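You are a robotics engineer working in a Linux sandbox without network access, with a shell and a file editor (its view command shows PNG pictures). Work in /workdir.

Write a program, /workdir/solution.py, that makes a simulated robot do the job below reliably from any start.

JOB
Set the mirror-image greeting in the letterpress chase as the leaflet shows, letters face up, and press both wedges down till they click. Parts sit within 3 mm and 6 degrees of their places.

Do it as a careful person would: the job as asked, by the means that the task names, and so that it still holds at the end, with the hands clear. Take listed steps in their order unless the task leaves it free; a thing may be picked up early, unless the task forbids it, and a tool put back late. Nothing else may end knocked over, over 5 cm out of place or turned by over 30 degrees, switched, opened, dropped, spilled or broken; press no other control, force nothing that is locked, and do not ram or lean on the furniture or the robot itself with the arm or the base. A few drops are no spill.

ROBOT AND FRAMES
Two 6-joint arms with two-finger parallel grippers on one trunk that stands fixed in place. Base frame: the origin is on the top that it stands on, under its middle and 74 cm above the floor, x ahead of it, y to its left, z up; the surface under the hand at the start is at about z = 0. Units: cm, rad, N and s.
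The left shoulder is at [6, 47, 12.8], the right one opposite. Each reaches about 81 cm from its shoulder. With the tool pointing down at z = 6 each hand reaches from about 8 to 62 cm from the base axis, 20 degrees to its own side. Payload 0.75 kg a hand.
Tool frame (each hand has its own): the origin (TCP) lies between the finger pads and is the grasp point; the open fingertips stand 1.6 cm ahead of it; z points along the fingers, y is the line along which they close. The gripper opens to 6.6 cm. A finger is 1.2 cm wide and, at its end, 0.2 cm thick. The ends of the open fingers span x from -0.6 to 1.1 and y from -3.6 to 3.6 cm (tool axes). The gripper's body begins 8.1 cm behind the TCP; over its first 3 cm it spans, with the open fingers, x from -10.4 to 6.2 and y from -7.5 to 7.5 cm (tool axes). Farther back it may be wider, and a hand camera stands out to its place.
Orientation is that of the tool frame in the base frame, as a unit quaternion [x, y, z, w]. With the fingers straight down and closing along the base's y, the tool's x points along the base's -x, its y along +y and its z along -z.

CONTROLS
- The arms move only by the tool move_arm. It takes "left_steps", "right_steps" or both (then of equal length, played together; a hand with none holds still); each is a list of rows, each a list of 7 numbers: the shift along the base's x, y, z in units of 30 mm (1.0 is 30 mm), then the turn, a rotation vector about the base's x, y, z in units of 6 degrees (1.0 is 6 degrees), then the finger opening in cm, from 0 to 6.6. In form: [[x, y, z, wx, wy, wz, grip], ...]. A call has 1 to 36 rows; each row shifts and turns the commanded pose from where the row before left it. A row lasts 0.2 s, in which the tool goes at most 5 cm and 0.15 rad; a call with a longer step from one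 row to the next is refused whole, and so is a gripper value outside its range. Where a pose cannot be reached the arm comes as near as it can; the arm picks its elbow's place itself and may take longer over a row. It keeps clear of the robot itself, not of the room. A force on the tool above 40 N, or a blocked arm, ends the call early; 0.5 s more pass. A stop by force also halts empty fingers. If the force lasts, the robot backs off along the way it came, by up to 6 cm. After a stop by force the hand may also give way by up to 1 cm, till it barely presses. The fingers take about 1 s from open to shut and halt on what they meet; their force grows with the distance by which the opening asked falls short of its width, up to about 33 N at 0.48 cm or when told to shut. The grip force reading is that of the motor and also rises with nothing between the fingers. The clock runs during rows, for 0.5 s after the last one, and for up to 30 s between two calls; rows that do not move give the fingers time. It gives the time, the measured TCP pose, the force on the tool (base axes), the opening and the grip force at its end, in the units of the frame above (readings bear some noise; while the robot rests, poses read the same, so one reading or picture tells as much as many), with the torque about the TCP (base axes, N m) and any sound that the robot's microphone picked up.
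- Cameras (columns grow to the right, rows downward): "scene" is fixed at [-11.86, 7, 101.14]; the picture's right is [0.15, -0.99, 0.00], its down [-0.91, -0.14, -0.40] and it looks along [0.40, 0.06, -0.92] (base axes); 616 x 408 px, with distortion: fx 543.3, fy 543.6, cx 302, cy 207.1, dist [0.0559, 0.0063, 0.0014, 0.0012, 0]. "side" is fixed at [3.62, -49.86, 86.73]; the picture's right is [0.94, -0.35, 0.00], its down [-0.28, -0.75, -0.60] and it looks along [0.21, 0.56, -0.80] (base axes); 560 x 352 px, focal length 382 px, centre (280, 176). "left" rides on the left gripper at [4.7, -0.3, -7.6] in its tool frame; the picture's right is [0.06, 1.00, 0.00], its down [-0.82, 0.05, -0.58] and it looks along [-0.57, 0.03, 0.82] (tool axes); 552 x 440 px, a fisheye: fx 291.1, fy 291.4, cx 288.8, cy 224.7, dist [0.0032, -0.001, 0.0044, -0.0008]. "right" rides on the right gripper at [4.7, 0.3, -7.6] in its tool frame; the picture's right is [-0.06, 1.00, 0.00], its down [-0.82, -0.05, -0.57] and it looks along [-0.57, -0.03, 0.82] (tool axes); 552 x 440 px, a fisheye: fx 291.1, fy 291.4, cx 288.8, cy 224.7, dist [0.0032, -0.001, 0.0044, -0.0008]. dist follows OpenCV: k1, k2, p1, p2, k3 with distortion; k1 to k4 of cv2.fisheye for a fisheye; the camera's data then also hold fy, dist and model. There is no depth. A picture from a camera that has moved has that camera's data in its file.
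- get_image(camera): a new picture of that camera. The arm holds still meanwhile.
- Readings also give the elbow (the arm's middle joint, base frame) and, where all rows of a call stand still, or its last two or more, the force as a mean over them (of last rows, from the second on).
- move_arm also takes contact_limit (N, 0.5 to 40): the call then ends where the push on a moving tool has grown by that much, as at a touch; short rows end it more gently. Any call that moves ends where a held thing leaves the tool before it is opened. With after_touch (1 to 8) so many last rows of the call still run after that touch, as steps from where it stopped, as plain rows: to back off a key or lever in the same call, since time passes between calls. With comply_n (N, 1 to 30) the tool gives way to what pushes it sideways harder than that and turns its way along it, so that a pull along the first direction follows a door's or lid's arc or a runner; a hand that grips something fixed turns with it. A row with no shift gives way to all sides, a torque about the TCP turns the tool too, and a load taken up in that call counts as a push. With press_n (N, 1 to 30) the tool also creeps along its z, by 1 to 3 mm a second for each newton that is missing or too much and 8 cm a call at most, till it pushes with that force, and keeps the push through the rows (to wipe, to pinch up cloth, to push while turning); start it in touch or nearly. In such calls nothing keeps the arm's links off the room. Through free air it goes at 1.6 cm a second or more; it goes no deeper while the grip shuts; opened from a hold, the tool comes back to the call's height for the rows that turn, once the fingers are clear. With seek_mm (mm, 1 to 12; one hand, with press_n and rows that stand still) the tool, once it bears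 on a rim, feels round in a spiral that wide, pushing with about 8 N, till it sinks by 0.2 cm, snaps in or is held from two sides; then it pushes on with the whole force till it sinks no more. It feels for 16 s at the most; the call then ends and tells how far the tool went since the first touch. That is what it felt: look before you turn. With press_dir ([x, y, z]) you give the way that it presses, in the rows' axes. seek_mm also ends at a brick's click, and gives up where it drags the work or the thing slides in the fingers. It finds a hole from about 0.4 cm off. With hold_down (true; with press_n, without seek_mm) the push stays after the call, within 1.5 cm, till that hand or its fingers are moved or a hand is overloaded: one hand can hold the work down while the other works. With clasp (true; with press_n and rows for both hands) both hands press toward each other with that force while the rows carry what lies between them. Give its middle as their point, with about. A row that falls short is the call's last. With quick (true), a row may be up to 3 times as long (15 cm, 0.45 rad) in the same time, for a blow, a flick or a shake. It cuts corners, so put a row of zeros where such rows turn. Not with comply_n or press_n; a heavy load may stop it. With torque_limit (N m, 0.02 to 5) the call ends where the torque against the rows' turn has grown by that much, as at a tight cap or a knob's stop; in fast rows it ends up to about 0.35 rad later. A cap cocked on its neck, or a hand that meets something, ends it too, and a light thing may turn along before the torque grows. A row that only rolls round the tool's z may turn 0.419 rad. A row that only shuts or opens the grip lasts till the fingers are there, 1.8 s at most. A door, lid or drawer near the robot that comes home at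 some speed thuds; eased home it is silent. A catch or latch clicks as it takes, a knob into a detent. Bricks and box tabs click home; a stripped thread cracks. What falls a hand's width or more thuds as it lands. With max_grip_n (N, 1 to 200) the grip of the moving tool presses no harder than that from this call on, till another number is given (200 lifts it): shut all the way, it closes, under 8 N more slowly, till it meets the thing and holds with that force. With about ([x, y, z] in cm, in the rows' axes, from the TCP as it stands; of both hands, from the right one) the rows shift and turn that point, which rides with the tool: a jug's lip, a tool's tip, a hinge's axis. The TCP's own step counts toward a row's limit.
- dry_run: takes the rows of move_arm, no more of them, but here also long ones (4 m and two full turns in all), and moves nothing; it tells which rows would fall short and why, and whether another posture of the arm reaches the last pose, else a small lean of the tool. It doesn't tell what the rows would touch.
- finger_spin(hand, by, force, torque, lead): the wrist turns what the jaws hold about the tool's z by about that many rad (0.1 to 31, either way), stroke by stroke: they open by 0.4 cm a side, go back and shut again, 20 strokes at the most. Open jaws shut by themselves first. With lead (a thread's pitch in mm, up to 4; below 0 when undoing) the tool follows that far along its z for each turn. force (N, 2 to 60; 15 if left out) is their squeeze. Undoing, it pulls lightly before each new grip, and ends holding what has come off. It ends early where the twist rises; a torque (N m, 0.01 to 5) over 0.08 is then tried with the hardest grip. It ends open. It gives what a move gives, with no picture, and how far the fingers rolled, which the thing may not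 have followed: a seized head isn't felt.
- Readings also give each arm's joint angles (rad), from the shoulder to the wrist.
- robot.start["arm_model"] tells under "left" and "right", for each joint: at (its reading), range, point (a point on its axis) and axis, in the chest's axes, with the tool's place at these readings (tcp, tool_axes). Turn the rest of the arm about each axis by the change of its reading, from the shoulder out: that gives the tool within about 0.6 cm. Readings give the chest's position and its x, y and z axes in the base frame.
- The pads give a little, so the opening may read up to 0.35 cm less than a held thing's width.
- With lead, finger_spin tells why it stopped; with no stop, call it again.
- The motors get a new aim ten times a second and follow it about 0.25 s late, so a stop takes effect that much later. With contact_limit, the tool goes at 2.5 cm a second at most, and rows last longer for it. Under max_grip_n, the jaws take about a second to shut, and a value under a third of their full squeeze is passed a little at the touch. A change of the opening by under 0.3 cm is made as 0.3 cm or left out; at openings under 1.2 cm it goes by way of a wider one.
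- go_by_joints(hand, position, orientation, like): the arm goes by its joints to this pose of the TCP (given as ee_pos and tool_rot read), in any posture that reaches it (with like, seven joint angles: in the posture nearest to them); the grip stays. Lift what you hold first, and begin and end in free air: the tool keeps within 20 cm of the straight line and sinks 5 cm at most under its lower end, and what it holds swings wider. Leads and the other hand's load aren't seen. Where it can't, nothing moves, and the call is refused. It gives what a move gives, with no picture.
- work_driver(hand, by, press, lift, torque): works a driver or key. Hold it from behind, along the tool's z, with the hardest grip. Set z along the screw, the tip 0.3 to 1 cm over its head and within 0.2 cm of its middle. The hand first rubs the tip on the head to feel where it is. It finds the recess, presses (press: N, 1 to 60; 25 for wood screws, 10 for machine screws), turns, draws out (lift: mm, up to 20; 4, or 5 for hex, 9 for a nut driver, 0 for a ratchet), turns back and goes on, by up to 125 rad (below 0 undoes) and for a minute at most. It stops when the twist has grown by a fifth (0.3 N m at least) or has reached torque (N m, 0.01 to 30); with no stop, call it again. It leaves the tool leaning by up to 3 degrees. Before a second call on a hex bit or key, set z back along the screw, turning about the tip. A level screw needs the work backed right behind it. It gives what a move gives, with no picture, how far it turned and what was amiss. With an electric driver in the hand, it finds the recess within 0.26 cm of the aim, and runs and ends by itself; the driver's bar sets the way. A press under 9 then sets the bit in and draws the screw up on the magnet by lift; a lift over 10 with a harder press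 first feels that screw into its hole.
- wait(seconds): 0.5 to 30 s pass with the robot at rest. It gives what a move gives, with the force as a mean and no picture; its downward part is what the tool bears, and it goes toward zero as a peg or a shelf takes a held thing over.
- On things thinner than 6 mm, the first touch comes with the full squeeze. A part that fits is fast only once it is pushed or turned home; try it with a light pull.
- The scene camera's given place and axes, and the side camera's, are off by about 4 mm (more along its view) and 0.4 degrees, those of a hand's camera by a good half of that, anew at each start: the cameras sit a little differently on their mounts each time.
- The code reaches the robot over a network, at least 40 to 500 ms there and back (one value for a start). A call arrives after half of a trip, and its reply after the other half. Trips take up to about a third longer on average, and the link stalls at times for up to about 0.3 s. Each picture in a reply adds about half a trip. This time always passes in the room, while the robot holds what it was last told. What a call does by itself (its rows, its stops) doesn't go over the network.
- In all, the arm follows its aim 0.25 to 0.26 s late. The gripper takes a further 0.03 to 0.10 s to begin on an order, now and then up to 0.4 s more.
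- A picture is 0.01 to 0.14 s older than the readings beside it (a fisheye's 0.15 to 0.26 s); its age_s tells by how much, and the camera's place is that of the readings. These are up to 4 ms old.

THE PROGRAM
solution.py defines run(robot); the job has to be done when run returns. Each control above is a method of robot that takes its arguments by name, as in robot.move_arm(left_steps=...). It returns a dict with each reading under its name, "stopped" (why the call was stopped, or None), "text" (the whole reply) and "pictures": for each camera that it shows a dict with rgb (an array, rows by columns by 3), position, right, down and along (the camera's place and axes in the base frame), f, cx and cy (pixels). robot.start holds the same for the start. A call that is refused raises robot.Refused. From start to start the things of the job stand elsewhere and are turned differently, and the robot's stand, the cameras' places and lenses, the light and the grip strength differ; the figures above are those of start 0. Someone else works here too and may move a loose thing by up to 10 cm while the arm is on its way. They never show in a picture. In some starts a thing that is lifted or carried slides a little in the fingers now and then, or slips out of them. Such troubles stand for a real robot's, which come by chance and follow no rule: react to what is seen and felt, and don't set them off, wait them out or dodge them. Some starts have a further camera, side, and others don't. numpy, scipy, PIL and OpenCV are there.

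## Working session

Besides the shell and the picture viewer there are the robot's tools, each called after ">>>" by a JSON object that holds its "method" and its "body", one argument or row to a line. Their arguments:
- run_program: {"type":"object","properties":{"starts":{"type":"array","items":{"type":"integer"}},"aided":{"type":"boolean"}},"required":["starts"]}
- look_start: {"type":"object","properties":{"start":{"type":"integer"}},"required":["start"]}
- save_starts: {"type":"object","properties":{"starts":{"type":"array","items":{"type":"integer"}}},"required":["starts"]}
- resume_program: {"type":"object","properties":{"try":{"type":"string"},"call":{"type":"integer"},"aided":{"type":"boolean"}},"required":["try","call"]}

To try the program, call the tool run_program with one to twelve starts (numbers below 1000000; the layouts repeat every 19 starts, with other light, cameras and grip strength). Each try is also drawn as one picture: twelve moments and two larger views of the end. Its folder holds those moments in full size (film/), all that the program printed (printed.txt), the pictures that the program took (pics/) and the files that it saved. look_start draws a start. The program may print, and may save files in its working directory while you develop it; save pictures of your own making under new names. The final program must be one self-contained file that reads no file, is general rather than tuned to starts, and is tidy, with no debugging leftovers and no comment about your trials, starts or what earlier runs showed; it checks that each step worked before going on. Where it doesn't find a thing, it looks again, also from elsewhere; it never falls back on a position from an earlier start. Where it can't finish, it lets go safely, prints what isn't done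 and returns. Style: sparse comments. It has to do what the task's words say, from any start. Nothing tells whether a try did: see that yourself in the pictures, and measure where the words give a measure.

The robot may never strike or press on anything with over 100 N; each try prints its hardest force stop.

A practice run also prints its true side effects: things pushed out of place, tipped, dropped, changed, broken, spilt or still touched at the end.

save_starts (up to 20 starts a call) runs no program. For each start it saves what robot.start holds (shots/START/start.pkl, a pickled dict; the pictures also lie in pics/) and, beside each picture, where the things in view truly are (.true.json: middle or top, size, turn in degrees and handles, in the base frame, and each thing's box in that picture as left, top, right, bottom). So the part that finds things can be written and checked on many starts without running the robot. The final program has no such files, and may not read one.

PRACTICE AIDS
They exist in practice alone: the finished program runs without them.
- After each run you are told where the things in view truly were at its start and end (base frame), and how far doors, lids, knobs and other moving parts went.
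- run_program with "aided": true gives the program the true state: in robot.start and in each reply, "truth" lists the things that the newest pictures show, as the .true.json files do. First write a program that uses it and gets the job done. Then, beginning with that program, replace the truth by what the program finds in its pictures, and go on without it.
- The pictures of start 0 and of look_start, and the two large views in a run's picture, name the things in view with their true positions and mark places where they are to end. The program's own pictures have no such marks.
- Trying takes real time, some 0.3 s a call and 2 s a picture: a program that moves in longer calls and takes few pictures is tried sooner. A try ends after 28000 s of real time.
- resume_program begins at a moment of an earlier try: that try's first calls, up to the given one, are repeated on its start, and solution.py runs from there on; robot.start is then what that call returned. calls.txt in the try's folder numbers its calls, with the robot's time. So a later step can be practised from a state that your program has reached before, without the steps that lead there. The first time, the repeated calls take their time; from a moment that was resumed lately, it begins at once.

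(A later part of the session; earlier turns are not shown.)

```bash
cd /workdir; cat src/head.py; cut -c1-200 src/glyphs.py | head -30; cat src/see.py
```

```text
"""Set the mirror-image THANK YOU in the letterpress chase and press both wedges home.

Known shapes are fitted to the edges in the hand cameras' pictures. One Kalman filter holds the poses of
all things together with the errors of the arms' readings and camera mounts. Lengths in cm, angles in rad.
"""
import itertools

import cv2
import numpy as np
from scipy import ndimage
from scipy.spatial import ConvexHull

# Block width, and the outline of its face in units of 0.1 mm.
GLYPHS = {
    "K": (2.71,
          "-99,135 -107,123 -104,107 -68,83 -33,45 -27,30 -33,7 -101,-93 -122,-108 -123,-127 -112,-133 -56,-134 "
          "12,-38 26,-29 34,-39 33,-80 13,-108 10,-127 23,-136 94,-137 118,-133 124,-124 124,-110 120,-103 "
          "100,-93 98,-83 98,51 101,82 125,110 124,128 113,134 24,134 13,118 13,109 19,95 35,78 33,53 26,45 "
          "-25,95 -26,120 -31,133"),
    "N": (2.48,
          "108,130 45,131 32,125 -33,25 -53,4 -60,13 -61,94 -36,113 -36,124 -41,130 -101,128 -110,122 -110,111 "
          "-89,89 -89,-117 -82,-127 -67,-127 -57,-120 5,-20 42,31 51,18 52,-88 49,-98 29,-111 27,-121 37,-129 "
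          "99,-129 111,-123 109,-110 94,-104 85,-92 85,91 92,103 109,113"),
    "A": (2.37,
          "17,133 -16,132 -26,123 -87,-86 -108,-116 -100,-131 -47,-137 -20,-133 -15,-114 -28,-90 -22,-70 "
          "-13,-59 43,-57 53,-68 57,-94 39,-117 46,-133 91,-137 103,-129 105,-115 83,-84 29,108 / 19,31 29,-1 "
          "19,-13 1,-14 -5,-7 -1,18 7,29"),
    "H": (2.62,
          "-114,128 -120,112 -101,97 -96,87 -97,-90 -120,-111 -118,-125 -108,-130 -14,-129 -8,-121 -9,-109 "
          "-26,-97 -32,-87 -30,-32 -17,-23 13,-23 30,-31 33,-77 29,-94 9,-109 11,-126 18,-131 114,-128 120,-112 "
          "101,-97 96,-87 97,90 120,111 118,125 108,130 14,129 8,121 9,109 26,97 32,87 30,32 17,23 -13,23 "
          "-30,31 -33,77 -29,94 -9,109 -11,126 -18,131"),
    "T": (2.0,
          "-82,130 -88,120 -89,58 -83,51 -68,56 -63,81 -51,93 -43,95 -31,89 -27,77 -27,-90 -49,-107 -52,-123 "
          "-43,-133 45,-133 52,-123 51,-111 27,-90 29,87 38,93 51,93 63,81 68,56 83,51 90,67 87,125 80,130"),
    "heart": (2.72,
          "-76,129 -93,121 -106,108 -121,83 -124,59 -119,31 -93,-12 -23,-86 -4,-116 2,-118 23,-86 76,-32 110,12 "
          "123,52 121,83 102,112 74,129 42,127 1,93 -42,127"),
    "U": (2.24,
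          "93,130 19,132 4,124 5,107 21,97 23,88 26,-21 19,-65 13,-76 -1,-88 -24,-88 -36,-83 -52,-55 -53,77 "
          "-47,96 -32,106 -29,124 -33,129 -77,131 -99,125 -100,109 -85,95 -81,81 -76,-72 -60,-107 -41,-127 "
          "-7,-134 34,-129 59,-110 72,-88 78,-65 80,84 85,96 101,114"),
    "O": (2.12,
LINES = (("K", "N", "A", "H", "T"), ("heart", "U", "O", "Y", "flower"))
EITHER_WAY_UP = ("H", "O", "flower")
BLOCK_DEPTH, BLOCK_BODY, BLOCK_FACE = 3.0, 2.1, 2.3
BARS = {"first long bar": 12.2, "second long bar": 12.2, "short bar": 9.2}
BAR_SIDE = 1.6
WEDGES = {"long wedge": 5.4, "short wedge": 4.2}
WEDGE_WIDTH, WEDGE_HEIGHT = 2.4, 2.1

# The chase's x runs along the lines and its y towards the first line, as in the leaflet's view from above.
OUTER, INNER, RIM, BED = (9.6, 7.3), (8.21, 5.91), 2.0, 0.8
LUGS = (((-5.59, -5.91), (-4.83, -4.84)), ((0.75, -5.91), (1.51, -4.84)),
        ((7.14, -1.73), (8.21, -0.97)), ((7.14, 3.42), (8.21, 4.17)))
LUG_TOP = 1.9

# One finger in the tool frame, with the gripper shut: the blade, and the knuckle behind it.
BLADE = np.array([[0.95, 0, 1.57], [-0.07, 0, 1.54], [-2.46, 0.66, -5], [1.77, 1.75, -2.5],
                  [0.95, 0.02, 1.57], [2.25, 0.65, -5], [2.25, 2.8, -5], [-2.46, 2.8, -5]])
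KNUCKLE = ((-2.7, 0.7, -8.5), (2.8, 14, -4.4))

TABLE, STEEL, IRON, FINGER, WOOD, BROWN, ORANGE, INK = range(8)
WARM = 0.34
X, Y, Z = np.eye(3)
DEG = np.pi / 180


# ---------------------------------------------------------------- geometry

def rot(w):
    return cv2.Rodrigues(np.asarray(w, float))[0]


def rotvec(R):
    return cv2.Rodrigues(np.ascontiguousarray(R[:3, :3]))[0].ravel()


def pose(p=(0, 0, 0), w=(0, 0, 0)):
    T = np.eye(4)
    T[:3, :3], T[:3, 3] = rot(w), p
    return T


def from_axes(p, R):
    u, _, vt = np.linalg.svd(np.asarray(R, float))
    T = pose(p)
    T[:3, :3] = u @ vt
    return T


def inv(T):
    return np.linalg.inv(T)


def apply(T, points):
    return np.asarray(points, float) @ T[:3, :3].T + T[:3, 3]


def yaw_of(T):
    return np.arctan2(T[1, 0], T[0, 0])


def wrap(angle, period=2 * np.pi):
    return (angle + period / 2) % period - period / 2


def norm(v):
    return np.linalg.norm(v, axis=-1)


def unit(v):
    return v / np.maximum(norm(v), 1e-12)[..., None]


def soft(x):
    return 1 / (1 + np.exp(-np.clip(x, -20, 20)))


def span(half, step):
    n = int(half / step + 1e-6)
    return np.arange(-n, n + 1) * step


def grid(*axes):
    return np.stack(np.meshgrid(*axes, indexing="ij"), -1).reshape(-1, len(axes)).astype(float)


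def box(lo, hi):
    return np.array(list(itertools.product(*zip(lo, hi))), float)


def box_edges(corners):
    return [(corners[a], corners[b]) for a in range(8) for b in range(a) if a ^ b in (1, 2, 4)]


def along(segments, step):
    """Evenly spaced points on the segments, with their tangents."""
    points, tangents = [np.zeros((0, 3))], [np.zeros((0, 3))]
    for a, b in segments:
        n = max(1, round(norm(b - a) / step))
        points.append(a + (np.arange(n)[:, None] + 0.5) / n * (b - a))
        tangents.append(np.tile(unit(b - a), (n, 1)))
    return np.concatenate(points), np.concatenate(tangents)


def loop(corners):
    return list(zip(corners, np.roll(corners, -1, axis=0)))


def rectangle(x, y, z):
    return loop(np.array([[x, y, z], [-x, y, z], [-x, -y, z], [x, -y, z]], float))


def solid(corners, material):
    planes = ConvexHull(corners).equations
    planes = planes[np.unique(planes.round(4) + 0.0, axis=0, return_index=True)[1]]
    middle = corners.mean(0)
    return planes, material, middle, norm(corners - middle).max()


def outlines(name):
    return [np.array([p.split(",") for p in ring.split()], float) / 100 for ring in GLYPHS[name][1].split("/")]


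def wood_at(name, points):
    """Share of bare wood round each point of a block's face."""
    face = np.ones((400, 400), np.float32)
    cv2.fillPoly(face, [np.round(ring * 100 + 200).astype(np.int32) for ring in outlines(name)], 0)
    return sample(cv2.GaussianBlur(face, (0, 0), 6), points[:, :2] * 100 + 200)


# ---------------------------------------------------------------- the filter and the things in it

class Filter:
    """Joint covariance of the small errors, six each, of all frames."""

    def __init__(self):
        self.frames, self.P = [], np.zeros((0, 0))

    def add(self, frame):
        self.frames.append(frame)
        self.P = np.pad(self.P, (0, 6))
        return slice(len(self.P) - 6, len(self.P))

    def nudge(self, step):
        for frame in self.frames:
            frame.nudge(step[frame.slot])


class Frame:
    def __init__(self, flt, parent=None, T=np.eye(4), sd=0):
        self.filter, self.slot = flt, flt.add(self)
        self.reset(parent, T, sd)

    def reset(self, parent, T, sd):
        self.parent, self.T = parent, T.copy()
        self.loosen(sd, keep=0)

    def loosen(self, sd, keep=1.0):
        P = self.filter.P
        P[self.slot] *= keep
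        P[:, self.slot] *= keep
        P[self.slot, self.slot] += np.diag(np.ones(6) * np.square(sd))

    def nudge(self, step):
        T = pose(self.T[:3, 3] + step[:3])
        T[:3, :3] = rot(step[3:]) @ self.T[:3, :3]
        self.T = T

    def world(self):
        return self.parent.world() @ self.T if self.parent else self.T

    def own_twist(self):
        R = self.parent.world()[:3, :3] if self.parent else np.eye(3)
        return np.block([[R, np.cross(self.world()[:3, 3], R.T).T], [np.zeros((3, 3)), R]])

    def twist(self):
        """How the frame moves in the world for each entry of the filter's state."""
        M = self.parent.twist() if self.parent else np.zeros((6, len(self.filter.P)))
        M[:, self.slot] = self.own_twist()
        return M


def level(shift, turn):
    """Spread of something that lies flat."""
    return [shift, shift, 0, 0, 0, turn * DEG]


class Body(Frame):
    def __init__(self, flt, name, solids, edges, step=0.35):
        super().__init__(flt)
        self.name, self.solids, self.known = name, solids, False
        self.points, self.tangents = along(edges, step)
        self.relief = np.zeros(len(self.points), bool)


class Chase(Body):
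    def __init__(self, flt):
        (a, b), (x, y) = OUTER, INNER
        lugs = [box((*lo, BED), (*hi, LUG_TOP)) for lo, hi in LUGS]
        walls = [box((-a, y, 0), (a, b, RIM)), box((-a, -b, 0), (a, -y, RIM)),
                 box((-a, -y, 0), (-x, y, RIM)), box((x, -y, 0), (a, y, RIM))]
        solids = [solid(v, IRON) for v in walls + lugs] + [solid(box((-x, -y, 0), (x, y, BED)), STEEL)]
        shapes = [box((-a, -b, 0.08), (a, b, RIM)), box((-x, -y, BED - 0.03), (x, y, RIM))] + lugs
        super().__init__(flt, "chase", solids, [e for v in shapes for e in box_edges(v)], 0.45)
        rings = [(rectangle(a - 0.7, b - 0.7, RIM), IRON), (rectangle(x - 1.8, y - 1.8, BED), STEEL),
                 (rectangle(a + 1.2, b + 1.2, 0), TABLE)]
        rings = [(along(edges, 1.8)[0], material) for edges, material in rings]
        self.skin = np.concatenate([p for p, _ in rings])
        self.coat = np.concatenate([np.full(len(p), m) for p, m in rings])


class Part(Body):
    """Origin in the middle of the underside; x along a bar or wedge, y up the letter."""

    def __init__(self, flt, name):
        if name in GLYPHS:
            self.size, self.material = np.array([GLYPHS[name][0], BLOCK_DEPTH, BLOCK_BODY]), WOOD
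        elif name in BARS:
            self.size, self.material = np.array([BARS[name], BAR_SIDE, BAR_SIDE]), BROWN
        else:
            self.size, self.material = np.array([WEDGES[name], WEDGE_WIDTH, WEDGE_HEIGHT]), ORANGE
        self.period = np.pi if name in EITHER_WAY_UP or name not in GLYPHS else 2 * np.pi
        x, y, z = self.size * [0.5, 0.5, 1]
        corners = box((-x, -y, 0.23), (x, y, z))
        if self.material == ORANGE:
            corners[::2, :2] -= np.sign(corners[::2, :2]) * 0.09
        super().__init__(flt, name, [solid(corners, self.material)], box_edges(corners))
        if self.material == WOOD:
            rings = [np.c_[ring, np.full(len(ring), BLOCK_FACE)] for ring in outlines(name)]
            points, tangents = along([e for ring in rings for e in loop(ring) if norm(e[1] - e[0]) > 0.28], 0.3)
            self.relief = np.r_[self.relief, np.ones(len(points), bool)]
            self.points, self.tangents = np.r_[self.points, points], np.r_[self.tangents, tangents]
            self.skin = grid(span(x - 0.05, 0.18), span(y - 0.05, 0.18), [BLOCK_FACE - 0.08])
            self.wood = wood_at(name, self.skin)
        else:
            top, foot = (along(rectangle(x - d, y - d, h), 0.5)[0] for d, h in ((0.15, z), (0.3, 0.35)))
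            self.skin = np.r_[top, foot]
            self.coat = np.r_[np.full(len(top), self.material), np.full(len(foot), INK)]


class Fingers(Body):
    def __init__(self, flt, tool):
        super().__init__(flt, "fingers", [], [])
        self.parent, self.known = tool, True

    def open_to(self, width, measure):
        sides = [(v + [0, width / 2, 0]) * [1, s, 1] for s in (1, -1) for v in (BLADE, box(*KNUCKLE))]
        self.solids = [solid(v, FINGER) for v in sides]
        edges = [(v[a], v[a] + share * (v[b] - v[a])) for v in sides[::2]
                 for a, b, share in ((0, 1, 1), (1, 2, 0.6), (0, 3, 0.7))]
        self.points, self.tangents = along(edges if measure else [], 0.2)
        self.relief = np.zeros(len(self.points), bool)


# ---------------------------------------------------------------- pictures

def sample(image, uv):
    flat = uv.reshape(-1, 2).astype(np.float32)
    padded = np.pad(flat, ((0, 1000 - len(flat) % 1000), (0, 0))).reshape(-1, 1000, 2)
    out = cv2.remap(image, padded, None, cv2.INTER_LINEAR, borderMode=cv2.BORDER_REPLICATE)
    return out.reshape((-1,) + image.shape[2:])[:len(flat)].reshape(uv.shape[:-1] + image.shape[2:])


def camera_pose(picture):
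    return from_axes(picture["position"], np.array([picture["right"], picture["down"], picture["along"]]).T)


def tones(colour):
    """Brightness, warmth (red against blue) and redness (red against green), with the table as white."""
    r, g, b = np.moveaxis(np.maximum(colour, 0) + 0.03, -1, 0)
    return colour.mean(-1), np.log(r / b), np.log(r / g)


def woodiness(colour):
    return colour[..., 1] - 0.6 * colour[..., 2]


class View:
    def __init__(self, picture):
        self.T = camera_pose(picture)
        self.fisheye = picture.get("model") == "fisheye"
        self.focal = np.array([picture["f"], picture.get("fy", picture["f"])])
        self.centre = np.array([picture["cx"], picture["cy"]])
        self.k = np.asarray(picture.get("dist", np.zeros(5)), float)
        rgb = np.asarray(picture["rgb"], np.float32)[..., :3]
        self.height, self.width = rgb.shape[:2]
        pixels = cv2.GaussianBlur(rgb, (0, 0), 2)[::4, ::4].reshape(-1, 3) + 1
        pixels = pixels[pixels.mean(1) > 0.5 * np.percentile(pixels.mean(1), 75)]
        warmth = np.log(pixels[:, 0] / pixels[:, 2])
        self.image = rgb / np.median(pixels[warmth < np.percentile(warmth, 8) + 0.07], axis=0)
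        smooth = cv2.GaussianBlur(self.image, (0, 0), 0.8)
        self.light, self.warmth, red = tones(smooth)
        self.wood = woodiness(smooth)
        warm = soft((self.warmth - WARM) / 0.035)
        reddish = soft((red - 0.47 * self.warmth) / 0.015)
        orange = soft((red - 0.56) / 0.025)
        blue = soft((0.09 - self.warmth) / 0.015) * soft((self.light - 0.4) / 0.04)
        dark = soft((0.72 - self.light) / 0.06)
        self.looks = {TABLE: blue, STEEL: (1 - blue) * (1 - dark * (1 - warm)), IRON: (1 - blue) * (1 - warm) * dark,
                      BROWN: warm * reddish * (1 - orange), ORANGE: warm * orange, INK: warm}

    @property
    def eye(self):
        return self.T[:3, 3]

    def lens(self, v):
        k = self.k
        if self.fisheye:
            r = np.hypot(v[..., 0], v[..., 1]) + 1e-9
            a = np.arctan2(r, v[..., 2])
            s = a * a
            return v[..., :2] * (a * (1 + s * (k[0] + s * (k[1] + s * (k[2] + s * k[3])))) / r)[..., None]
        x, y = (v[..., i] / np.maximum(v[..., 2], 1e-3) for i in (0, 1))
        s = np.minimum(x * x + y * y, 2.0)
        gain = 1 + s * (k[0] + s * (k[1] + s * k[4]))
        return np.stack([x * gain + 2 * k[2] * x * y + k[3] * (s + 2 * x * x),
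                         y * gain + 2 * k[3] * x * y + k[2] * (s + 2 * y * y)], -1)

    def project(self, points):
        return self.lens((points - self.eye) @ self.T[:3, :3]) * self.focal + self.centre

    def rays(self, uv):
        want = (uv - self.centre) / self.focal
        m = want
        for _ in range(3):
            a = norm(m)[..., None] + 1e-9
            v = np.concatenate([m / a * np.sin(a), np.cos(a)] if self.fisheye else [m, np.ones_like(a)], -1)
            m = m + want - self.lens(v)
        return unit(v) @ self.T[:3, :3].T

    def inside(self, uv, margin=4):
        ok = (uv > margin).all(-1) & (uv < [self.width - 1 - margin, self.height - 1 - margin]).all(-1)
        return ok & (norm(uv - self.centre) < self.focal[0] - margin) if self.fisheye else ok

    def ground(self, uv, z):
        d = self.rays(uv)
        return self.eye + d * ((z - self.eye[2]) / np.minimum(d[..., 2], -0.05))[..., None]

    def cast(self, bodies, rays):
        """Distance, face number and material of the first thing that each ray meets."""
        depth = np.where(rays[:, 2] < -0.02, -self.eye[2] / np.minimum(rays[:, 2], -0.02), 1e3)
        face, material = np.zeros((2, len(rays)), int)
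        count = 0
        for body in bodies:
            T = body.world()
            eye = (self.eye - T[:3, 3]) @ T[:3, :3]
            for planes, stuff, middle, radius in body.solids:
                count += 1
                to = T[:3, :3] @ (middle - eye)
                clear = to @ to - radius ** 2
                i = np.flatnonzero(rays @ to > np.sqrt(clear)) if clear > 0 else np.arange(len(rays))
                slope = rays[i] @ (T[:3, :3] @ planes[:, :3].T) + 1e-12
                t = -(planes[:, :3] @ eye + planes[:, 3]) / slope
                entry = np.where(slope < 0, t, -1e9)
                near = entry.max(1)
                hit = (near > 0) & (near < np.where(slope > 0, t, 1e9).min(1)) & (near < depth[i])
                depth[i[hit]], material[i[hit]] = near[hit], stuff
                face[i[hit]] = count * 32 + entry.argmax(1)[hit]
        return depth, face, material

    def render(self, bodies):
        uv = grid(np.arange(0, self.height, 2), np.arange(0, self.width, 2))[:, ::-1] + 0.5
        depth, _, material = self.cast(bodies, self.rays(uv))
        depth[~self.inside(uv)], material[~self.inside(uv)] = 0, FINGER
        shape = ((self.height + 1) // 2, (self.width + 1) // 2)
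        return [cv2.resize(m.reshape(shape).astype(np.float32), (self.width, self.height),
                           interpolation=cv2.INTER_NEAREST) for m in (depth, material)]

    def edges(self, bodies):
        """The points of the bodies' edges that should show, and the materials on their two sides."""
        owner = np.concatenate([np.full(len(b.points), i) for i, b in enumerate(bodies)])
        relief = np.concatenate([b.relief for b in bodies])
        local = np.concatenate([b.points for b in bodies])
        poses = np.array([b.world() for b in bodies])[owner]
        tangent = np.einsum("nij,nj->ni", poses[:, :3, :3], np.concatenate([b.tangents for b in bodies]))
        outward = np.cross(tangent, poses[:, :3, 2])
        facing = (outward * (self.eye - poses[:, :3, 3])).sum(1) > 0
        local[relief & facing, 2] = BLOCK_BODY
        world = np.einsum("nij,nj->ni", poses[:, :3, :3], local) + poses[:, :3, 3]
        uv, distance = self.project(world), norm(world - self.eye)
        step = self.project(world + 0.01 * tangent) - uv
        normal = unit(step[:, ::-1] * [-1, 1])
        normal[relief & (((self.project(world + 0.01 * outward) - uv) * normal).sum(1) < 0)] *= -1
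        steep = (unit(self.eye - world) * poses[:, :3, 2]).sum(1)
        ok = self.inside(uv) & (norm(step) > 0.055) & (~relief | (distance < 27) & (steep > 0.55))
        ok[ok] = self.cast(bodies, unit(world[ok] - self.eye))[0] > distance[ok] - 0.08
        e = {k: v[ok] for k, v in dict(owner=owner, local=local, uv=uv, normal=normal, relief=relief).items()}
        probes = e["uv"][:, None] + np.array([-4, -2.5, -0.4, 0.4, 2.5, 4])[:, None] * e["normal"][:, None]
        _, face, stuff = (a.reshape(-1, 6) for a in self.cast(bodies, self.rays(probes.reshape(-1, 2))))
        e["a"], e["b"] = np.where(e["relief"], INK, stuff[:, 2]), np.where(e["relief"], WOOD, stuff[:, 3])
        e["clean"] = (face[:, 1] == face[:, 2]) & (face[:, 3] == face[:, 4]) | e["relief"]
        plain = (face[:, 2] != face[:, 3]) & (stuff[:, 1] == stuff[:, 2]) & (stuff[:, 3] == stuff[:, 4])
        finger = np.array([isinstance(b, Fingers) for b in bodies])[e["owner"]]
        ok = np.where(e["relief"], (stuff[:, 2:4] == WOOD).all(1), plain) & (finger | (stuff != FINGER).all(1))
        ok &= ~finger | (np.minimum(e["a"], e["b"]) < IRON)
        e["bold"] = (e["a"] != e["b"]) & (np.minimum(e["a"], e["b"]) < WOOD)
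        return {k: v[ok] for k, v in e.items()}

    def match(self, e, reach):
        """For each edge point, the best fitting edge within reach pixels and how good it is."""
        s = span(reach + 3, 0.5)
        uv = e["uv"][:, None] + s[:, None] * e["normal"][:, None]
        side = (e["normal"][:, ::-1] * [-1, 1])[:, None]
        colour = sum(sample(self.image, uv + k * side) for k in range(-2, 3)) / 5
        colour = ndimage.gaussian_filter1d(colour, 1.2, axis=1, mode="nearest")
        slope = norm(colour[:, 6:-4] - colour[:, 4:-6])
        light, warmth, _ = tones(colour)
        a, b = e["a"][:, None], e["b"][:, None]
        before, after = np.s_[:, 2:-10], np.s_[:, 10:-2]
        fit = 1.0
        for stuff, at in ((a, before), (b, after)):
            warm = soft((warmth[at] - WARM) / 0.04)
            fit = fit * np.where(stuff >= WOOD, warm, 1 - warm)
        gain = np.log((light[after] + 0.04) / (light[before] + 0.04))
        way = ((a == IRON) | (a == FINGER)) * (b < IRON) * 1.0 - ((b == IRON) | (b == FINGER)) * (a < IRON)
        fit = fit * np.where(way != 0, soft((gain * way - 0.15) / 0.06), 1)
        wood = woodiness(colour)
        fit = np.where(e["relief"][:, None], soft((wood[after] - wood[before] - 0.04) / 0.015), fit)
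        peak = (slope[:, 1:-1] >= slope[:, :-2]) & (slope[:, 1:-1] > slope[:, 2:])
        good = peak * fit * np.minimum(slope[:, 1:-1] / 0.08, 1)
        j = (good * np.sqrt(slope[:, 1:-1]) * np.exp(-(s[6:-6] / reach) ** 2)).argmax(1)
        i = np.arange(len(j))
        lo, mid, hi = slope[i, j], slope[i, j + 1], slope[i, j + 2]
        offset = s[6:-6][j] + peak[i, j] * 0.25 * (lo - hi) / np.minimum(lo - 2 * mid + hi, -1e-6)
        return offset, good[i, j]

    def rate(self, body, poses, depth):
        """How well the body's colours or letter match at each pose, leaving out what is hidden."""
        scores = []
        for chunk in np.array_split(poses, 1 + len(poses) * len(body.skin) // 300000):
            points = (body.skin @ chunk[:, :3, :3].transpose(0, 2, 1) + chunk[:, None, :3, 3]).astype(np.float32)
            uv = self.project(points)
            seen = self.inside(uv) & (sample(depth, uv) > norm(points - self.eye) - 0.5)
            count = np.maximum(seen.sum(1), 1)
            if body.name in GLYPHS:
                a, b = ((m - (m * seen).sum(1, keepdims=True) / count[:, None]) * seen
                        for m in (sample(self.wood, uv), body.wood[None]))
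                warm = (sample(self.looks[INK], uv) * seen) @ body.wood / np.maximum(seen @ body.wood, 1)
                score = (a * b).sum(1) / (norm(a) * norm(b) + 1e-6) + np.minimum(warm - 0.85, 0)
            else:
                score = sum((sample(self.looks[m], uv[:, body.coat == m]) * seen[:, body.coat == m]).sum(1)
                            for m in set(body.coat)) / count
            scores.append(score * np.minimum(seen.mean(1) / 0.6, 1) ** 0.5)
        return np.concatenate(scores)

    def search(self, body, start, steps, depth):
        """Best of the poses start * step, each step being x, y, z and a rotation vector."""
        poses = np.tile(np.eye(4), (len(steps), 1, 1))
        turns, index = np.unique(steps[:, 3:], axis=0, return_inverse=True)
        poses[:, :3, :3], poses[:, :3, 3] = np.array([rot(w) for w in turns])[index.ravel()], steps[:, :3]
        poses = start @ poses
        scores = self.rate(body, poses, depth)
        best = (scores - 1e-3 * norm(steps)).argmax()
        return scores[best], poses[best]


def flat_steps(half, step, turns):
    return grid(span(half, step), span(half, step), [0], [0], [0], turns)


def fit(view, camera, bodies, muted=(), reaches=(8, 5, 3, 2)):
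    """Iterated Kalman update. Gives the new covariance and each body's points expected and share found."""
    flt = camera.filter
    total = np.zeros(len(flt.P))
    keep = np.array([b not in muted for b in bodies])
    for reach in reaches:
        view.T = camera.world()
        e = view.edges(bodies)
        offset, good = view.match(e, reach)
        target = e["uv"] + offset[:, None] * e["normal"]
        usable = e["bold"] if reach > 3 else e["clean"]
        use = keep[e["owner"]] & (good > 0.3) & (usable | e["relief"] & (reach < 6))
        for _ in range(3):
            view.T = camera.world()
            poses = np.array([b.world() for b in bodies])[e["owner"]]
            points = np.einsum("nij,nj->ni", poses[:, :3, :3], e["local"]) + poses[:, :3, 3]
            uv = view.project(points)
            miss = ((uv - target) * e["normal"]).sum(1)
            D = np.stack([((view.project(points + 1e-3 * d) - uv) * e["normal"]).sum(1) * 1e3 for d in (X, Y, Z)], 1)
            rows = np.c_[D, np.cross(points, D)]
            weight = use * good / (1 + (miss / max(0.8, reach / 2.5)) ** 2) ** 2 / max(1.5, reach / 2) ** 2
            H, g, own = np.zeros_like(flt.P), np.zeros(len(flt.P)), camera.twist()
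            for i in np.unique(e["owner"][use]):
                m, M = e["owner"] == i, bodies[i].twist() - own
                H += M.T @ (rows[m].T * weight[m] @ rows[m]) @ M
                g += M.T @ (rows[m].T @ (weight * miss)[m])
            P = np.linalg.solve(np.eye(len(g)) + flt.P @ H, flt.P)
            step = P @ (H @ total - g) - total
            flt.nudge(step)
            total += step
    view.T = camera.world()
    telling = e["bold"] | e["relief"]
    found = (good > 0.3) & (np.abs(miss) < 1.3)
    report = {}
    for i, body in enumerate(bodies):
        m = telling & (e["owner"] == i)
        report[body] = (m.sum(), found[m].mean() if m.any() else 0.0)
    return (P + P.T) / 2, report
```

```bash
cd /workdir; cat vis0.py kin.py dev.py tools_mont.py a14.py solution.py; cat vis1.py
```

```text
from kin import *
import itertools
from scipy import ndimage
WIDTHS=dict(k=2.7,n=2.5,a=2.4,h=2.6,t=2.0,heart=2.7,u=2.2,o=2.1,y=2.2,flower=2.9)
def short(n): return n.replace('type letter ','').replace(' block','').replace('letterpress ','').replace(' ornament','').replace(' spacing ','').replace(' locking ','')
def rz(a): return rv([0,0,a])
def sample(img,uv):
    s=uv.shape[:-1]; u=uv.reshape(-1,2).astype(np.float32); n=len(u); m=-n%1000
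    u=np.r_[u,np.zeros((m,2),np.float32)].reshape(-1,1000,2)
    o=cv2.remap(img,u,None,cv2.INTER_LINEAR,borderMode=cv2.BORDER_REPLICATE)
    return o.reshape((-1,)+img.shape[2:])[:n].reshape(s+img.shape[2:])
def unproj(p,uv):
    x=(uv[...,0]-p['cx'])/p['f'];y=(uv[...,1]-p['cy'])/p.get('fy',p['f'])
    r=np.hypot(x,y)+1e-12;k=p.get('dist',np.zeros(5))
    if p.get('model')=='fisheye':
        th=r
        for _ in range(3): t2=th*th; th=r/(1+t2*(k[0]+t2*(k[1]+t2*(k[2]+t2*k[3]))))
        return np.stack([x/r*np.sin(th),y/r*np.sin(th),np.cos(th)],-1)
    d=np.stack([x,y,np.ones_like(x)],-1)
    for _ in range(4): d[...,:2]+=(uv-proj(p,d))/p['f']
    return d/np.linalg.norm(d,axis=-1,keepdims=True)
def rectify(p,R,c,Ro,po,z,hx,hy,s):
    x,y=np.meshgrid(np.arange(-hx,hx,1/s)+.5/s,-(np.arange(-hy,hy,1/s)+.5/s))
    X=np.stack([x,y,np.full_like(x,z)],-1)@Ro.T+po
    return sample(p['rgb'],proj(p,(X-c)@R))
def pics(run):
    L=pickle.load(open(run+'/log.pkl','rb')); last=L[0][1]; T={}
    for tag,r in L:
        if tag[0]=='pic':
            yield tag[1],r['pictures'][tag[1]],last,r['truth'],L[0][1]
        else: last=r
def gn(f,x,nrob,sc=.5,its=3,eps=1e-5):
    x=np.array(x,float)
    for _ in range(its):
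        r=f(x); J=np.array([(f(x+eps*e)-r)/eps for e in np.eye(len(x))]).T
        d=np.zeros(len(x))
        for k in range(8):
            w=np.ones(len(r)); w[:nrob]=1/(1+((r+J@d)[:nrob]/sc)**2) if k else 1/np.sqrt(1+(r[:nrob]/sc)**2)
            H=J.T@(J*w[:,None]); d=-np.linalg.solve(H+1e-9*np.eye(len(x)),J.T@(w*r))
        x+=d
    return x,f(x),H
from dev import *
JO=[0,1,3,4,5,6]
def rv(w): return cv2.Rodrigues(np.asarray(w,float))[0]
class Kin:
    def __init__(s,st,h):
        m=st['arm_model'][h]
        s.q0=np.array(m['at'])[JO]; s.pt=np.array(m['point'])[JO]+[0,0,12.8]; a=np.array(m['axis'])[JO]; s.ax=a/np.linalg.norm(a,axis=1)[:,None]
        s.p0=np.array(m['tcp'])+[0,0,12.8]; u,_,vt=np.linalg.svd(np.array(m['tool_axes']).T); s.R0=u@vt
    def fk(s,q,full=False):
        R=np.eye(3);t=np.zeros(3);A=[];P=[]
        for j in range(6):
            A.append(R@s.ax[j]);P.append(R@s.pt[j]+t)
            Rj=rv(s.ax[j]*(q[j]-s.q0[j])); t=t+R@(s.pt[j]-Rj@s.pt[j]); R=R@Rj
        p=R@s.p0+t; R=R@s.R0
        if not full: return R,p
        A=np.array(A);P=np.array(P)
        return R,p,np.r_[np.cross(A,p-P).T,A.T],A,P
    def ik(s,R,p,q):
        q=q.copy()
        for _ in range(20):
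            R1,p1,J,_,_=s.fk(q,True); e=np.r_[p-p1,Rot.from_matrix(R@R1.T).as_rotvec()]
            d=np.linalg.solve(J,e); q+=d
            if abs(d).max()<1e-6: break
        return q
def down(yaw): return Rot.from_euler('z',yaw,degrees=True)*Rot.from_quat([0,1,0,0])
import numpy as np, cv2, pickle, json
from scipy.spatial.transform import Rotation as Rot
from scipy.optimize import least_squares
np.set_printoptions(suppress=True,precision=2,linewidth=170)
def campose(p):
    R=np.array([p['right'],p['down'],p['along']],float).T
    u,s,vt=np.linalg.svd(R); return u@vt,np.array(p['position'],float)
def proj(p,Xc):
    fx=p['f'];fy=p.get('fy',fx)
    if p.get('model')=='fisheye':
        r=np.hypot(Xc[...,0],Xc[...,1])+1e-12; th=np.arctan2(r,Xc[...,2]);k=p['dist'];t2=th*th
        s=th*(1+t2*(k[0]+t2*(k[1]+t2*(k[2]+t2*k[3]))))/r
        return np.stack([fx*s*Xc[...,0]+p['cx'],fy*s*Xc[...,1]+p['cy']],-1)
    x=Xc[...,0]/Xc[...,2];y=Xc[...,1]/Xc[...,2]
    if 'dist' in p:
        k=p['dist'];r2=x*x+y*y;g=1+r2*(k[0]+r2*(k[1]+r2*k[4]))
        x,y=x*g+2*k[2]*x*y+k[3]*(r2+2*x*x),y*g+k[2]*(r2+2*y*y)+2*k[3]*x*y
    return np.stack([fx*x+p['cx'],fy*y+p['cy']],-1)
C8=np.array([[a,b,c] for a in(-.5,.5) for b in(-.5,.5) for c in(-.5,.5)])
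def corners(t):
    c=np.array(t['centre'],float); c[2]=sum(t['foot_top_z'])/2
    return (C8*t['size'])@Rot.from_euler('z',t['yaw'],degrees=True).as_matrix().T+c
import cv2, numpy as np, sys
def mont(ims, cols, scale=1.0):
    ims=[cv2.resize(i,None,fx=scale,fy=scale,interpolation=cv2.INTER_CUBIC if scale>1 else cv2.INTER_AREA) for i in ims]
    h=max(i.shape[0] for i in ims); w=max(i.shape[1] for i in ims)
    rows=(len(ims)+cols-1)//cols
    out=np.zeros((rows*h,cols*w,3),np.uint8)
    for k,i in enumerate(ims):
        if i.ndim==2: i=np.dstack([i]*3)
        out[(k//cols)*h:(k//cols)*h+i.shape[0],(k%cols)*w:(k%cols)*w+i.shape[1]]=i
    return out
from core import *
import pickle,json,glob,time
from tools_mont import mont
np.set_printoptions(suppress=True,precision=2,linewidth=170)
ims=[]
for i in range(19):
    d=pickle.load(open(f'shots/{i}/start.pkl','rb')); v=View(d['pictures']['scene']); f=Filter(); c=Chase(f); t0=time.time()
    depth=np.full(v.light.shape,1e3,np.float32)
    s,T=v.search(c,pose((32,3,0)),flat_steps(26,1.3,np.arange(0,180,10)*DEG),depth)
    s,T=v.search(c,T,flat_steps(1.2,.3,span(9,1.5)*DEG),depth)
    tr=[t for t in json.load(open(f'shots/{i}/pics/000_scene.true.json'))['things'] if 'chase' in t['name']]
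    print(i,'%.2f'%s,T[:2,3]-tr[0]['centre'][:2] if tr else None,'%.1f'%wrap(yaw_of(T)/DEG-tr[0]['yaw'],180) if tr else '','%.1fs'%(time.time()-t0),end='; ')
    if i in(1,4,5,7,9,17): ims.append((np.dstack([v.looks[TABLE],v.looks[STEEL]*(1-v.looks[INK])*.7+v.looks[ORANGE]+.5*v.looks[BROWN],v.looks[INK]]).clip(0,1)*255).astype(np.uint8))
cv2.imwrite('tmp/a.png',mont(ims,3))
import numpy as np, pickle, time
from scipy.spatial.transform import Rotation as Rot
np.set_printoptions(suppress=True,precision=2,linewidth=170)
LOG=[]
def down(yaw):
    return Rot.from_euler('z',yaw,degrees=True)*Rot.from_quat([0,1,0,0])
def run(robot):
    st=robot.start; LOG.append(('start',st))
    rng=np.random.default_rng(int(abs(st['left_ee_pos'][0]*1000)))
    cmd={h:[np.array(st[h+'_ee_pos']),0.0,np.zeros(3)] for h in('left','right')}
    def rot(y,t): return Rot.from_rotvec(t)*down(y)
    def go(h,p,y,t=(0,0,0),g=6.6,extra=[],**k):
        p0,y0,t0=cmd[h]; p=np.array(p,float); t=np.array(t,float)
        n=int(max(2,np.ceil(np.linalg.norm(p-p0)/4),np.ceil((abs(y-y0)/57+np.linalg.norm(t-t0))/0.14)))
        rows=[]
        for i in range(n):
            a,b=i/n,(i+1)/n
            w=(rot(y0+(y-y0)*b,t0+(t-t0)*b)*rot(y0+(y-y0)*a,t0+(t-t0)*a).inv()).as_rotvec()
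            rows.append(list((p-p0)/n/3)+list(np.degrees(w)/6)+[g])
        rows+=[list(np.array(e)/3)+[0,0,0,g] for e in extra]
        for i in range(0,len(rows),36): r=robot.move_arm(**{h+'_steps':rows[i:i+36]},**k)
        cmd[h]=[p,y,t]
        LOG.append((('go',h,p,y,t,g),r))
        return r
    def err(h,r): return np.r_[np.array(r[h+'_ee_pos'])-cmd[h][0],np.degrees((Rot.from_quat(r[h+'_tool_rot'])*rot(*cmd[h][1:]).inv()).as_rotvec())]
    def pic(c): LOG.append((('pic',c),robot.get_image(camera=c)))
    go('right',[22,-32,30],20); go('left',[22,35,30],-20); pic('scene')
    for h,s in(('left',1),('right',-1)):
        for i in range(22):
            while True:
                p=np.array([rng.uniform(17,38),s*rng.uniform(-8,32 if s>0 else 22),rng.uniform(5,16)])
                v=p[:2]-[6,47*s]; hd=np.degrees(np.arctan2(v[1],v[0]))
                t=np.array([v[1],-v[0],0])/np.linalg.norm(v)*rng.choice([0,0,rng.uniform(0,0.35)])
                w=p-20*rot(0,t).as_matrix()[:,2]
                if np.linalg.norm(w-[6,47*s,12.8])<58: break
            y=hd+np.clip(cmd[h][1]-hd+rng.uniform(-110,110),-160,160)
            g=6.6 if i%4 else rng.choice([0,1.6,3.0,4.5])
            r=go(h,p,y,t,g,extra=[[0,0,0]]*2); e0=err(h,r)
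            if i%3==0:
                r=robot.wait(seconds=2); LOG.append((('wait',h),r)); print(h,'wait',e0,err(h,r))
            elif i%3==1:
                pts=[np.zeros(3)]+[np.array([1,s*-1,1.])*a*(-1)**k for k,a in enumerate([.5,.4,.3,.22,.15,.1,.05])]+[np.zeros(3)]*3
                r=go(h,p,y,t,g,extra=np.diff(pts,axis=0)); print(h,'dith',e0,err(h,r))
            else:
                o=[]
                for k in range(3):
                    r=go(h,cmd[h][0]+p-r[h+'_ee_pos'],y,t,g); o.append(np.array(r[h+'_ee_pos'])-p)
                print(h,'corr',e0,*o)
            pic(h)
        go(h,[22,33*s,30],-20*s)
    pickle.dump(LOG,open('log.pkl','wb'))
from vis0 import *
from scipy.spatial import ConvexHull
TABLE,FLOOR,IRON,FINGER,WOOD,BROWN,ORANGE,INK,RED=range(9)
MT={'left':(np.array([4.70,-0.29,-7.6]),rv([-0.4904,-0.4617,1.4598])),'right':(np.array([4.70,0.29,-7.6]),rv([-0.4691,-0.4979,1.5745]))}
def box(lo,hi): return np.array(list(itertools.product(*zip(lo,hi))),float)
BOXE=[(a,b) for a in range(8) for b in range(a) if bin(a^b).count('1')==1]
def solid(v,mat):
    eq=ConvexHull(v).equations; eq=eq[np.unique(eq.round(4)+0.,axis=0,return_index=True)[1]]; c=v.mean(0)
    return eq,mat,c,np.linalg.norm(v-c,axis=1).max()
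def along(edges,step):
    P=[];T=[]
    for a,b in edges:
        a=np.array(a,float);b=np.array(b,float);l=np.linalg.norm(b-a);n=max(1,round(l/step))
        P.append(a+((np.arange(n)+.5)/n)[:,None]*(b-a));T.append(np.tile((b-a)/l,(n,1)))
    return np.concatenate(P),np.concatenate(T)
class Body:
    def __init__(s,name,solids,edges,step=.4):
        s.name=name;s.solids=solids;s.pts,s.tan=along(edges,step) if edges else (np.zeros((0,3)),)*2;s.R=np.eye(3);s.p=np.zeros(3)
def part(name,size,mat):
    v=box([-size[0]/2,-size[1]/2,0],[size[0]/2,size[1]/2,size[2]]); b=Body(name,[solid(v,mat)],[(v[a],v[b]) for a,b in BOXE]); b.size=size; return b
def chase(X=9.6,Y=7.3,x=8.2,y=5.9,H=2.0,F=.3,lugs=[]):
    S=[solid(box(lo,hi),m) for lo,hi,m in[((-X,y,0),(X,Y,H),IRON),((-X,-Y,0),(X,-y,H),IRON),((-X,-y,0),(-x,y,H),IRON),((x,-y,0),(X,y,H),IRON),((-x,-y,0),(x,y,F),FLOOR)]]
    E=[]
    for v in [box((-X,-Y,0),(X,Y,H)),box((-x,-y,F),(x,y,H))]+[box(*l) for l in lugs]: E+=[(v[a],v[b]) for a,b in BOXE]
    return Body('chase',S+[solid(box(*l),IRON) for l in lugs],E,.5)
FT=np.array([[.95,0,1.57],[-.07,0,1.55],[.95,.04,1.57],[-2.46,.655,-5],[2.25,.65,-5],[1.77,1.75,-2.5],[2.25,2.8,-5],[-2.46,2.8,-5]])
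FK=box((-2.7,.7,-8.5),(2.8,14,-4.4))
def fingers(Rt,pt,w):
    b=Body('fingers',[solid((v+[0,w/2,0])*[1,s,1],FINGER) for v in(FT,FK) for s in(1,-1)],[]); b.R=Rt;b.p=pt; return b
def cast(bodies,c,d):
    depth=np.where(d[:,2]<-.02,-c[2]/np.minimum(d[:,2],-.02),1e3); face=np.zeros(len(d),int); mat=np.zeros(len(d),int); k=0
    for b in bodies:
        o=(c-b.p)@b.R
        for eq,m,mid,rad in b.solids:
            k+=1; v=b.R@(mid-o); l2=v@v
            i=np.flatnonzero(d@v>np.sqrt(l2-rad*rad)) if l2>rad*rad else np.arange(len(d))
            if not len(i): continue
            den=d[i]@(b.R@eq[:,:3].T); den[abs(den)<1e-9]=1e-9; t=-(eq[:,:3]@o+eq[:,3])/den
            tin=np.where(den<0,t,-1e9); t0=tin.max(1); hit=(t0<np.where(den>0,t,1e9).min(1))&(t0>0)&(t0<depth[i])
            j=i[hit]; depth[j]=t0[hit]; mat[j]=m; face[j]=k*16+tin.argmax(1)[hit]
    return depth,face,mat
class View:
    def __init__(s,pic):
        s.pic=pic; s.R,s.c=campose(pic); s.rgb=pic['rgb'].astype(np.float32); s.h,s.w=s.rgb.shape[:2]
        px=s.rgb[:s.h*2//3:4,::4].reshape(-1,3)+1; px=px[px.mean(1)>50]; w=np.log(px[:,0]/px[:,2]); px=px[w<np.percentile(w,40)]
        s.table=np.median(px,0); s.img=s.rgb/s.table
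        g=cv2.GaussianBlur(s.img,(0,0),.8)+.04; s.lum=g.mean(2)-.04; s.warm=np.log(g[...,0]/g[...,2])
    def project(s,X): return proj(s.pic,(X-s.c)@s.R)
    def rays(s,uv): return unproj(s.pic,uv)@s.R.T
    def inside(s,uv,m=4):
        ok=(uv[...,0]>m)&(uv[...,0]<s.w-1-m)&(uv[...,1]>m)&(uv[...,1]<s.h-1-m)
        return ok&(np.hypot(uv[...,0]-s.pic['cx'],uv[...,1]-s.pic['cy'])<(290-m if s.pic.get('model')=='fisheye' else 1e4))
def edges(v,bodies):
    own=np.concatenate([np.full(len(b.pts),i) for i,b in enumerate(bodies)]); P=np.concatenate([b.pts for b in bodies])
    X=np.concatenate([b.pts@b.R.T+b.p for b in bodies]); T=np.concatenate([b.tan@b.R.T for b in bodies])
    uv=v.project(X); dist=np.linalg.norm(X-v.c,axis=1); i=np.flatnonzero(v.inside(uv)&((X-v.c)@v.R[:,2]>0))
    i=i[cast(bodies,v.c,(X[i]-v.c)/dist[i,None])[0]>dist[i]-.08]
    own,P,X,T,uv=own[i],P[i],X[i],T[i],uv[i]
    t=(v.project(X+T*.01)-uv)*100; l=np.linalg.norm(t,axis=1); n=np.c_[-t[:,1],t[:,0]]/l[:,None]
    _,face,mat=cast(bodies,v.c,v.rays((uv[:,None]+np.array([-4,-2.5,-.4,.4,2.5,4])[:,None]*n[:,None]).reshape(-1,2)))
    face=face.reshape(-1,6);mat=mat.reshape(-1,6)
    ok=(face[:,2]!=face[:,3])&(mat[:,1]==mat[:,2])&(mat[:,3]==mat[:,4])&(mat!=FINGER).all(1)
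    clean=(face[:,1]==face[:,2])&(face[:,3]==face[:,4])
    return dict(own=own[ok],P=P[ok],uv=uv[ok],n=n[ok],a=mat[ok,2],b=mat[ok,3],clean=clean[ok],scale=l[ok])
def sig(x): return 1/(1+np.exp(-np.clip(x,-20,20)))
def likeness(mat,lum,warm):
    iswarm=sig((warm-.52)/.06); m=mat[:,None]
    return np.where(m>=WOOD,iswarm,(1-iswarm)*np.where(m==IRON,sig((.7-lum)/.08),sig((lum-.35)/.06)))
def match(v,e,reach):
    s=np.arange(-reach-3,reach+3.1,.5); n=e['n']; t=np.c_[n[:,1],-n[:,0]]
    uv=e['uv'][:,None]+s[:,None]*n[:,None]
    col=sum(sample(v.img,uv+k*t[:,None]) for k in(-2,-1,0,1,2))/5
    col=ndimage.gaussian_filter1d(col,1.2,axis=1,mode='nearest')
    g=np.linalg.norm(col[:,6:-4]-col[:,4:-6],axis=2)
    lum=col.mean(2); warm=np.log((col[...,0]+.04)/(col[...,2]+.04))
    fit=likeness(e['a'],lum,warm)[:,2:-10]*likeness(e['b'],lum,warm)[:,10:-2]
    ratio=np.log((lum[:,10:-2]+.04)/(lum[:,2:-10]+.04))
    pol=((e['a']==IRON)&(e['b']<IRON))*1.-((e['b']==IRON)&(e['a']<IRON))
    fit=fit*np.where(pol[:,None]!=0,sig((ratio*pol[:,None]-.2)/.07),1)
    peak=(g[:,1:-1]>=g[:,:-2])&(g[:,1:-1]>g[:,2:]); ss=s[6:-6]
    score=peak*fit*np.minimum(g[:,1:-1]/.1,1)*np.exp(-.5*(ss/reach)**2)
    j=score.argmax(1); r=np.arange(len(j)); a,b,c=g[r,j],g[r,j+1],g[r,j+2]
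    off=ss[j]+.25*(a-c)/np.minimum(a-2*b+c,-1e-6)*peak[r,j]
    return e['uv']+off[:,None]*n,(fit[r,j]*np.minimum(b/.1,1))*peak[r,j]
def sub(e,k): return {a:b[k] for a,b in e.items()}
GEO=dict(body=2.17,chase={})
def from_truth(tr):
    B=[]
    for t in tr:
        n=short(t['name'])
        b=chase(**GEO['chase']) if n=='chase' else part(n,t['size'][:2]+[GEO['body']] if n in WIDTHS else t['size'],WOOD if n in WIDTHS else BROWN if 'bar' in n else ORANGE)
        b.R=rz(np.radians(t['yaw'])); b.p=np.array(t['centre'][:2]+[t['foot_top_z'][0]]); B.append(b)
    return B
def draw(v,e,q=None,w=None,s=2):
    im=cv2.resize(v.pic['rgb'][...,::-1],None,fx=s,fy=s,interpolation=cv2.INTER_CUBIC)
    for i,u in enumerate(e['uv']):
        cv2.circle(im,tuple(np.round((u+.5)*s-.5).astype(int)),1,(0,255,0) if w is None or w[i]>.3 else (0,0,255),-1)
    return im
def track(v,B,h,w,mount,reaches=(12,8,5,3,2)):
    c0,R0=MT[h]; cm=c0+mount[:3]; Rm=rv(mount[3:])@R0
    Rt=v.R@R0.T; pt=v.c-Rt@c0; F=fingers(Rt,pt,w)
    def put(x): F.R=rv(x[3:])@Rt; F.p=pt+x[:3]; v.R=F.R@Rm; v.c=F.p+F.R@cm
    x=np.zeros(6); put(x)
    # coarse
    X=np.array([b.p+[0,0,1.2]+b.R[:,0]*k for b in B if b.name!='chase' for k in((-3,0,3) if 'bar' in b.name else (0,))])
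    Cb=[b for b in B if b.name=='chase']; nx=len(X)
    if Cb: X=np.r_[X,along([((a*8.9,-6.6,1.5),(a*8.9,6.6,1.5)) for a in(1,-1)]+[((-8.9,a*6.6,1.5),(8.9,a*6.6,1.5)) for a in(1,-1)],4)[0]@Cb[0].R.T+Cb[0].p]
    yy,xx=np.mgrid[:v.h:4,:v.w:4]; free=cv2.resize((cast([F],v.c,v.rays(np.c_[xx.ravel(),yy.ravel()].astype(float)))[2]!=FINGER).reshape(xx.shape).astype(np.float32),(v.w,v.h))
    yy,xx=np.mgrid[:v.h,:v.w]; free*=v.inside(np.dstack([xx,yy]))
    maps=[cv2.GaussianBlur((m-.4).astype(np.float32)*free,(0,0),5) for m in(v.warm>.52,(v.warm<.52)&(v.lum<.55))]
    best=(-1e9,)
    for a in itertools.product(np.arange(-9,9.1,1.5),np.arange(-9,9.1,1.5),np.arange(-6,6.1,2)):
        put(np.r_[0,0,0,np.radians(a)]); uv=v.project(X); sc=sample(maps[0],uv[:nx]).sum()+(sample(maps[1],uv[nx:]).sum()*.6 if Cb else 0)-np.dot(a,a)/200
        if sc>best[0]: best=(sc,a)
    x[3:]=np.radians(best[1]); put(x)
    for reach in reaches:
        e=edges(v,B+[F]); e=sub(e,(e['a']!=e['b'])|(e['clean']&(reach<4))); q,wt=match(v,e,reach); k=wt>.3
        if k.sum()<30: return None
        X=np.array([B[o].R@P+B[o].p for o,P in zip(e['own'][k],e['P'][k])])
        def f(x): put(x); return np.r_[((v.project(X)-q[k])*e['n'][k]).sum(1),x/[1,1,1,.1,.1,.1]]
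        x,r,H=gn(f,x,k.sum(),sc=max(.7,reach/4),its=2); put(x)
    return x,r[:-6],H,e,q,wt,F
```

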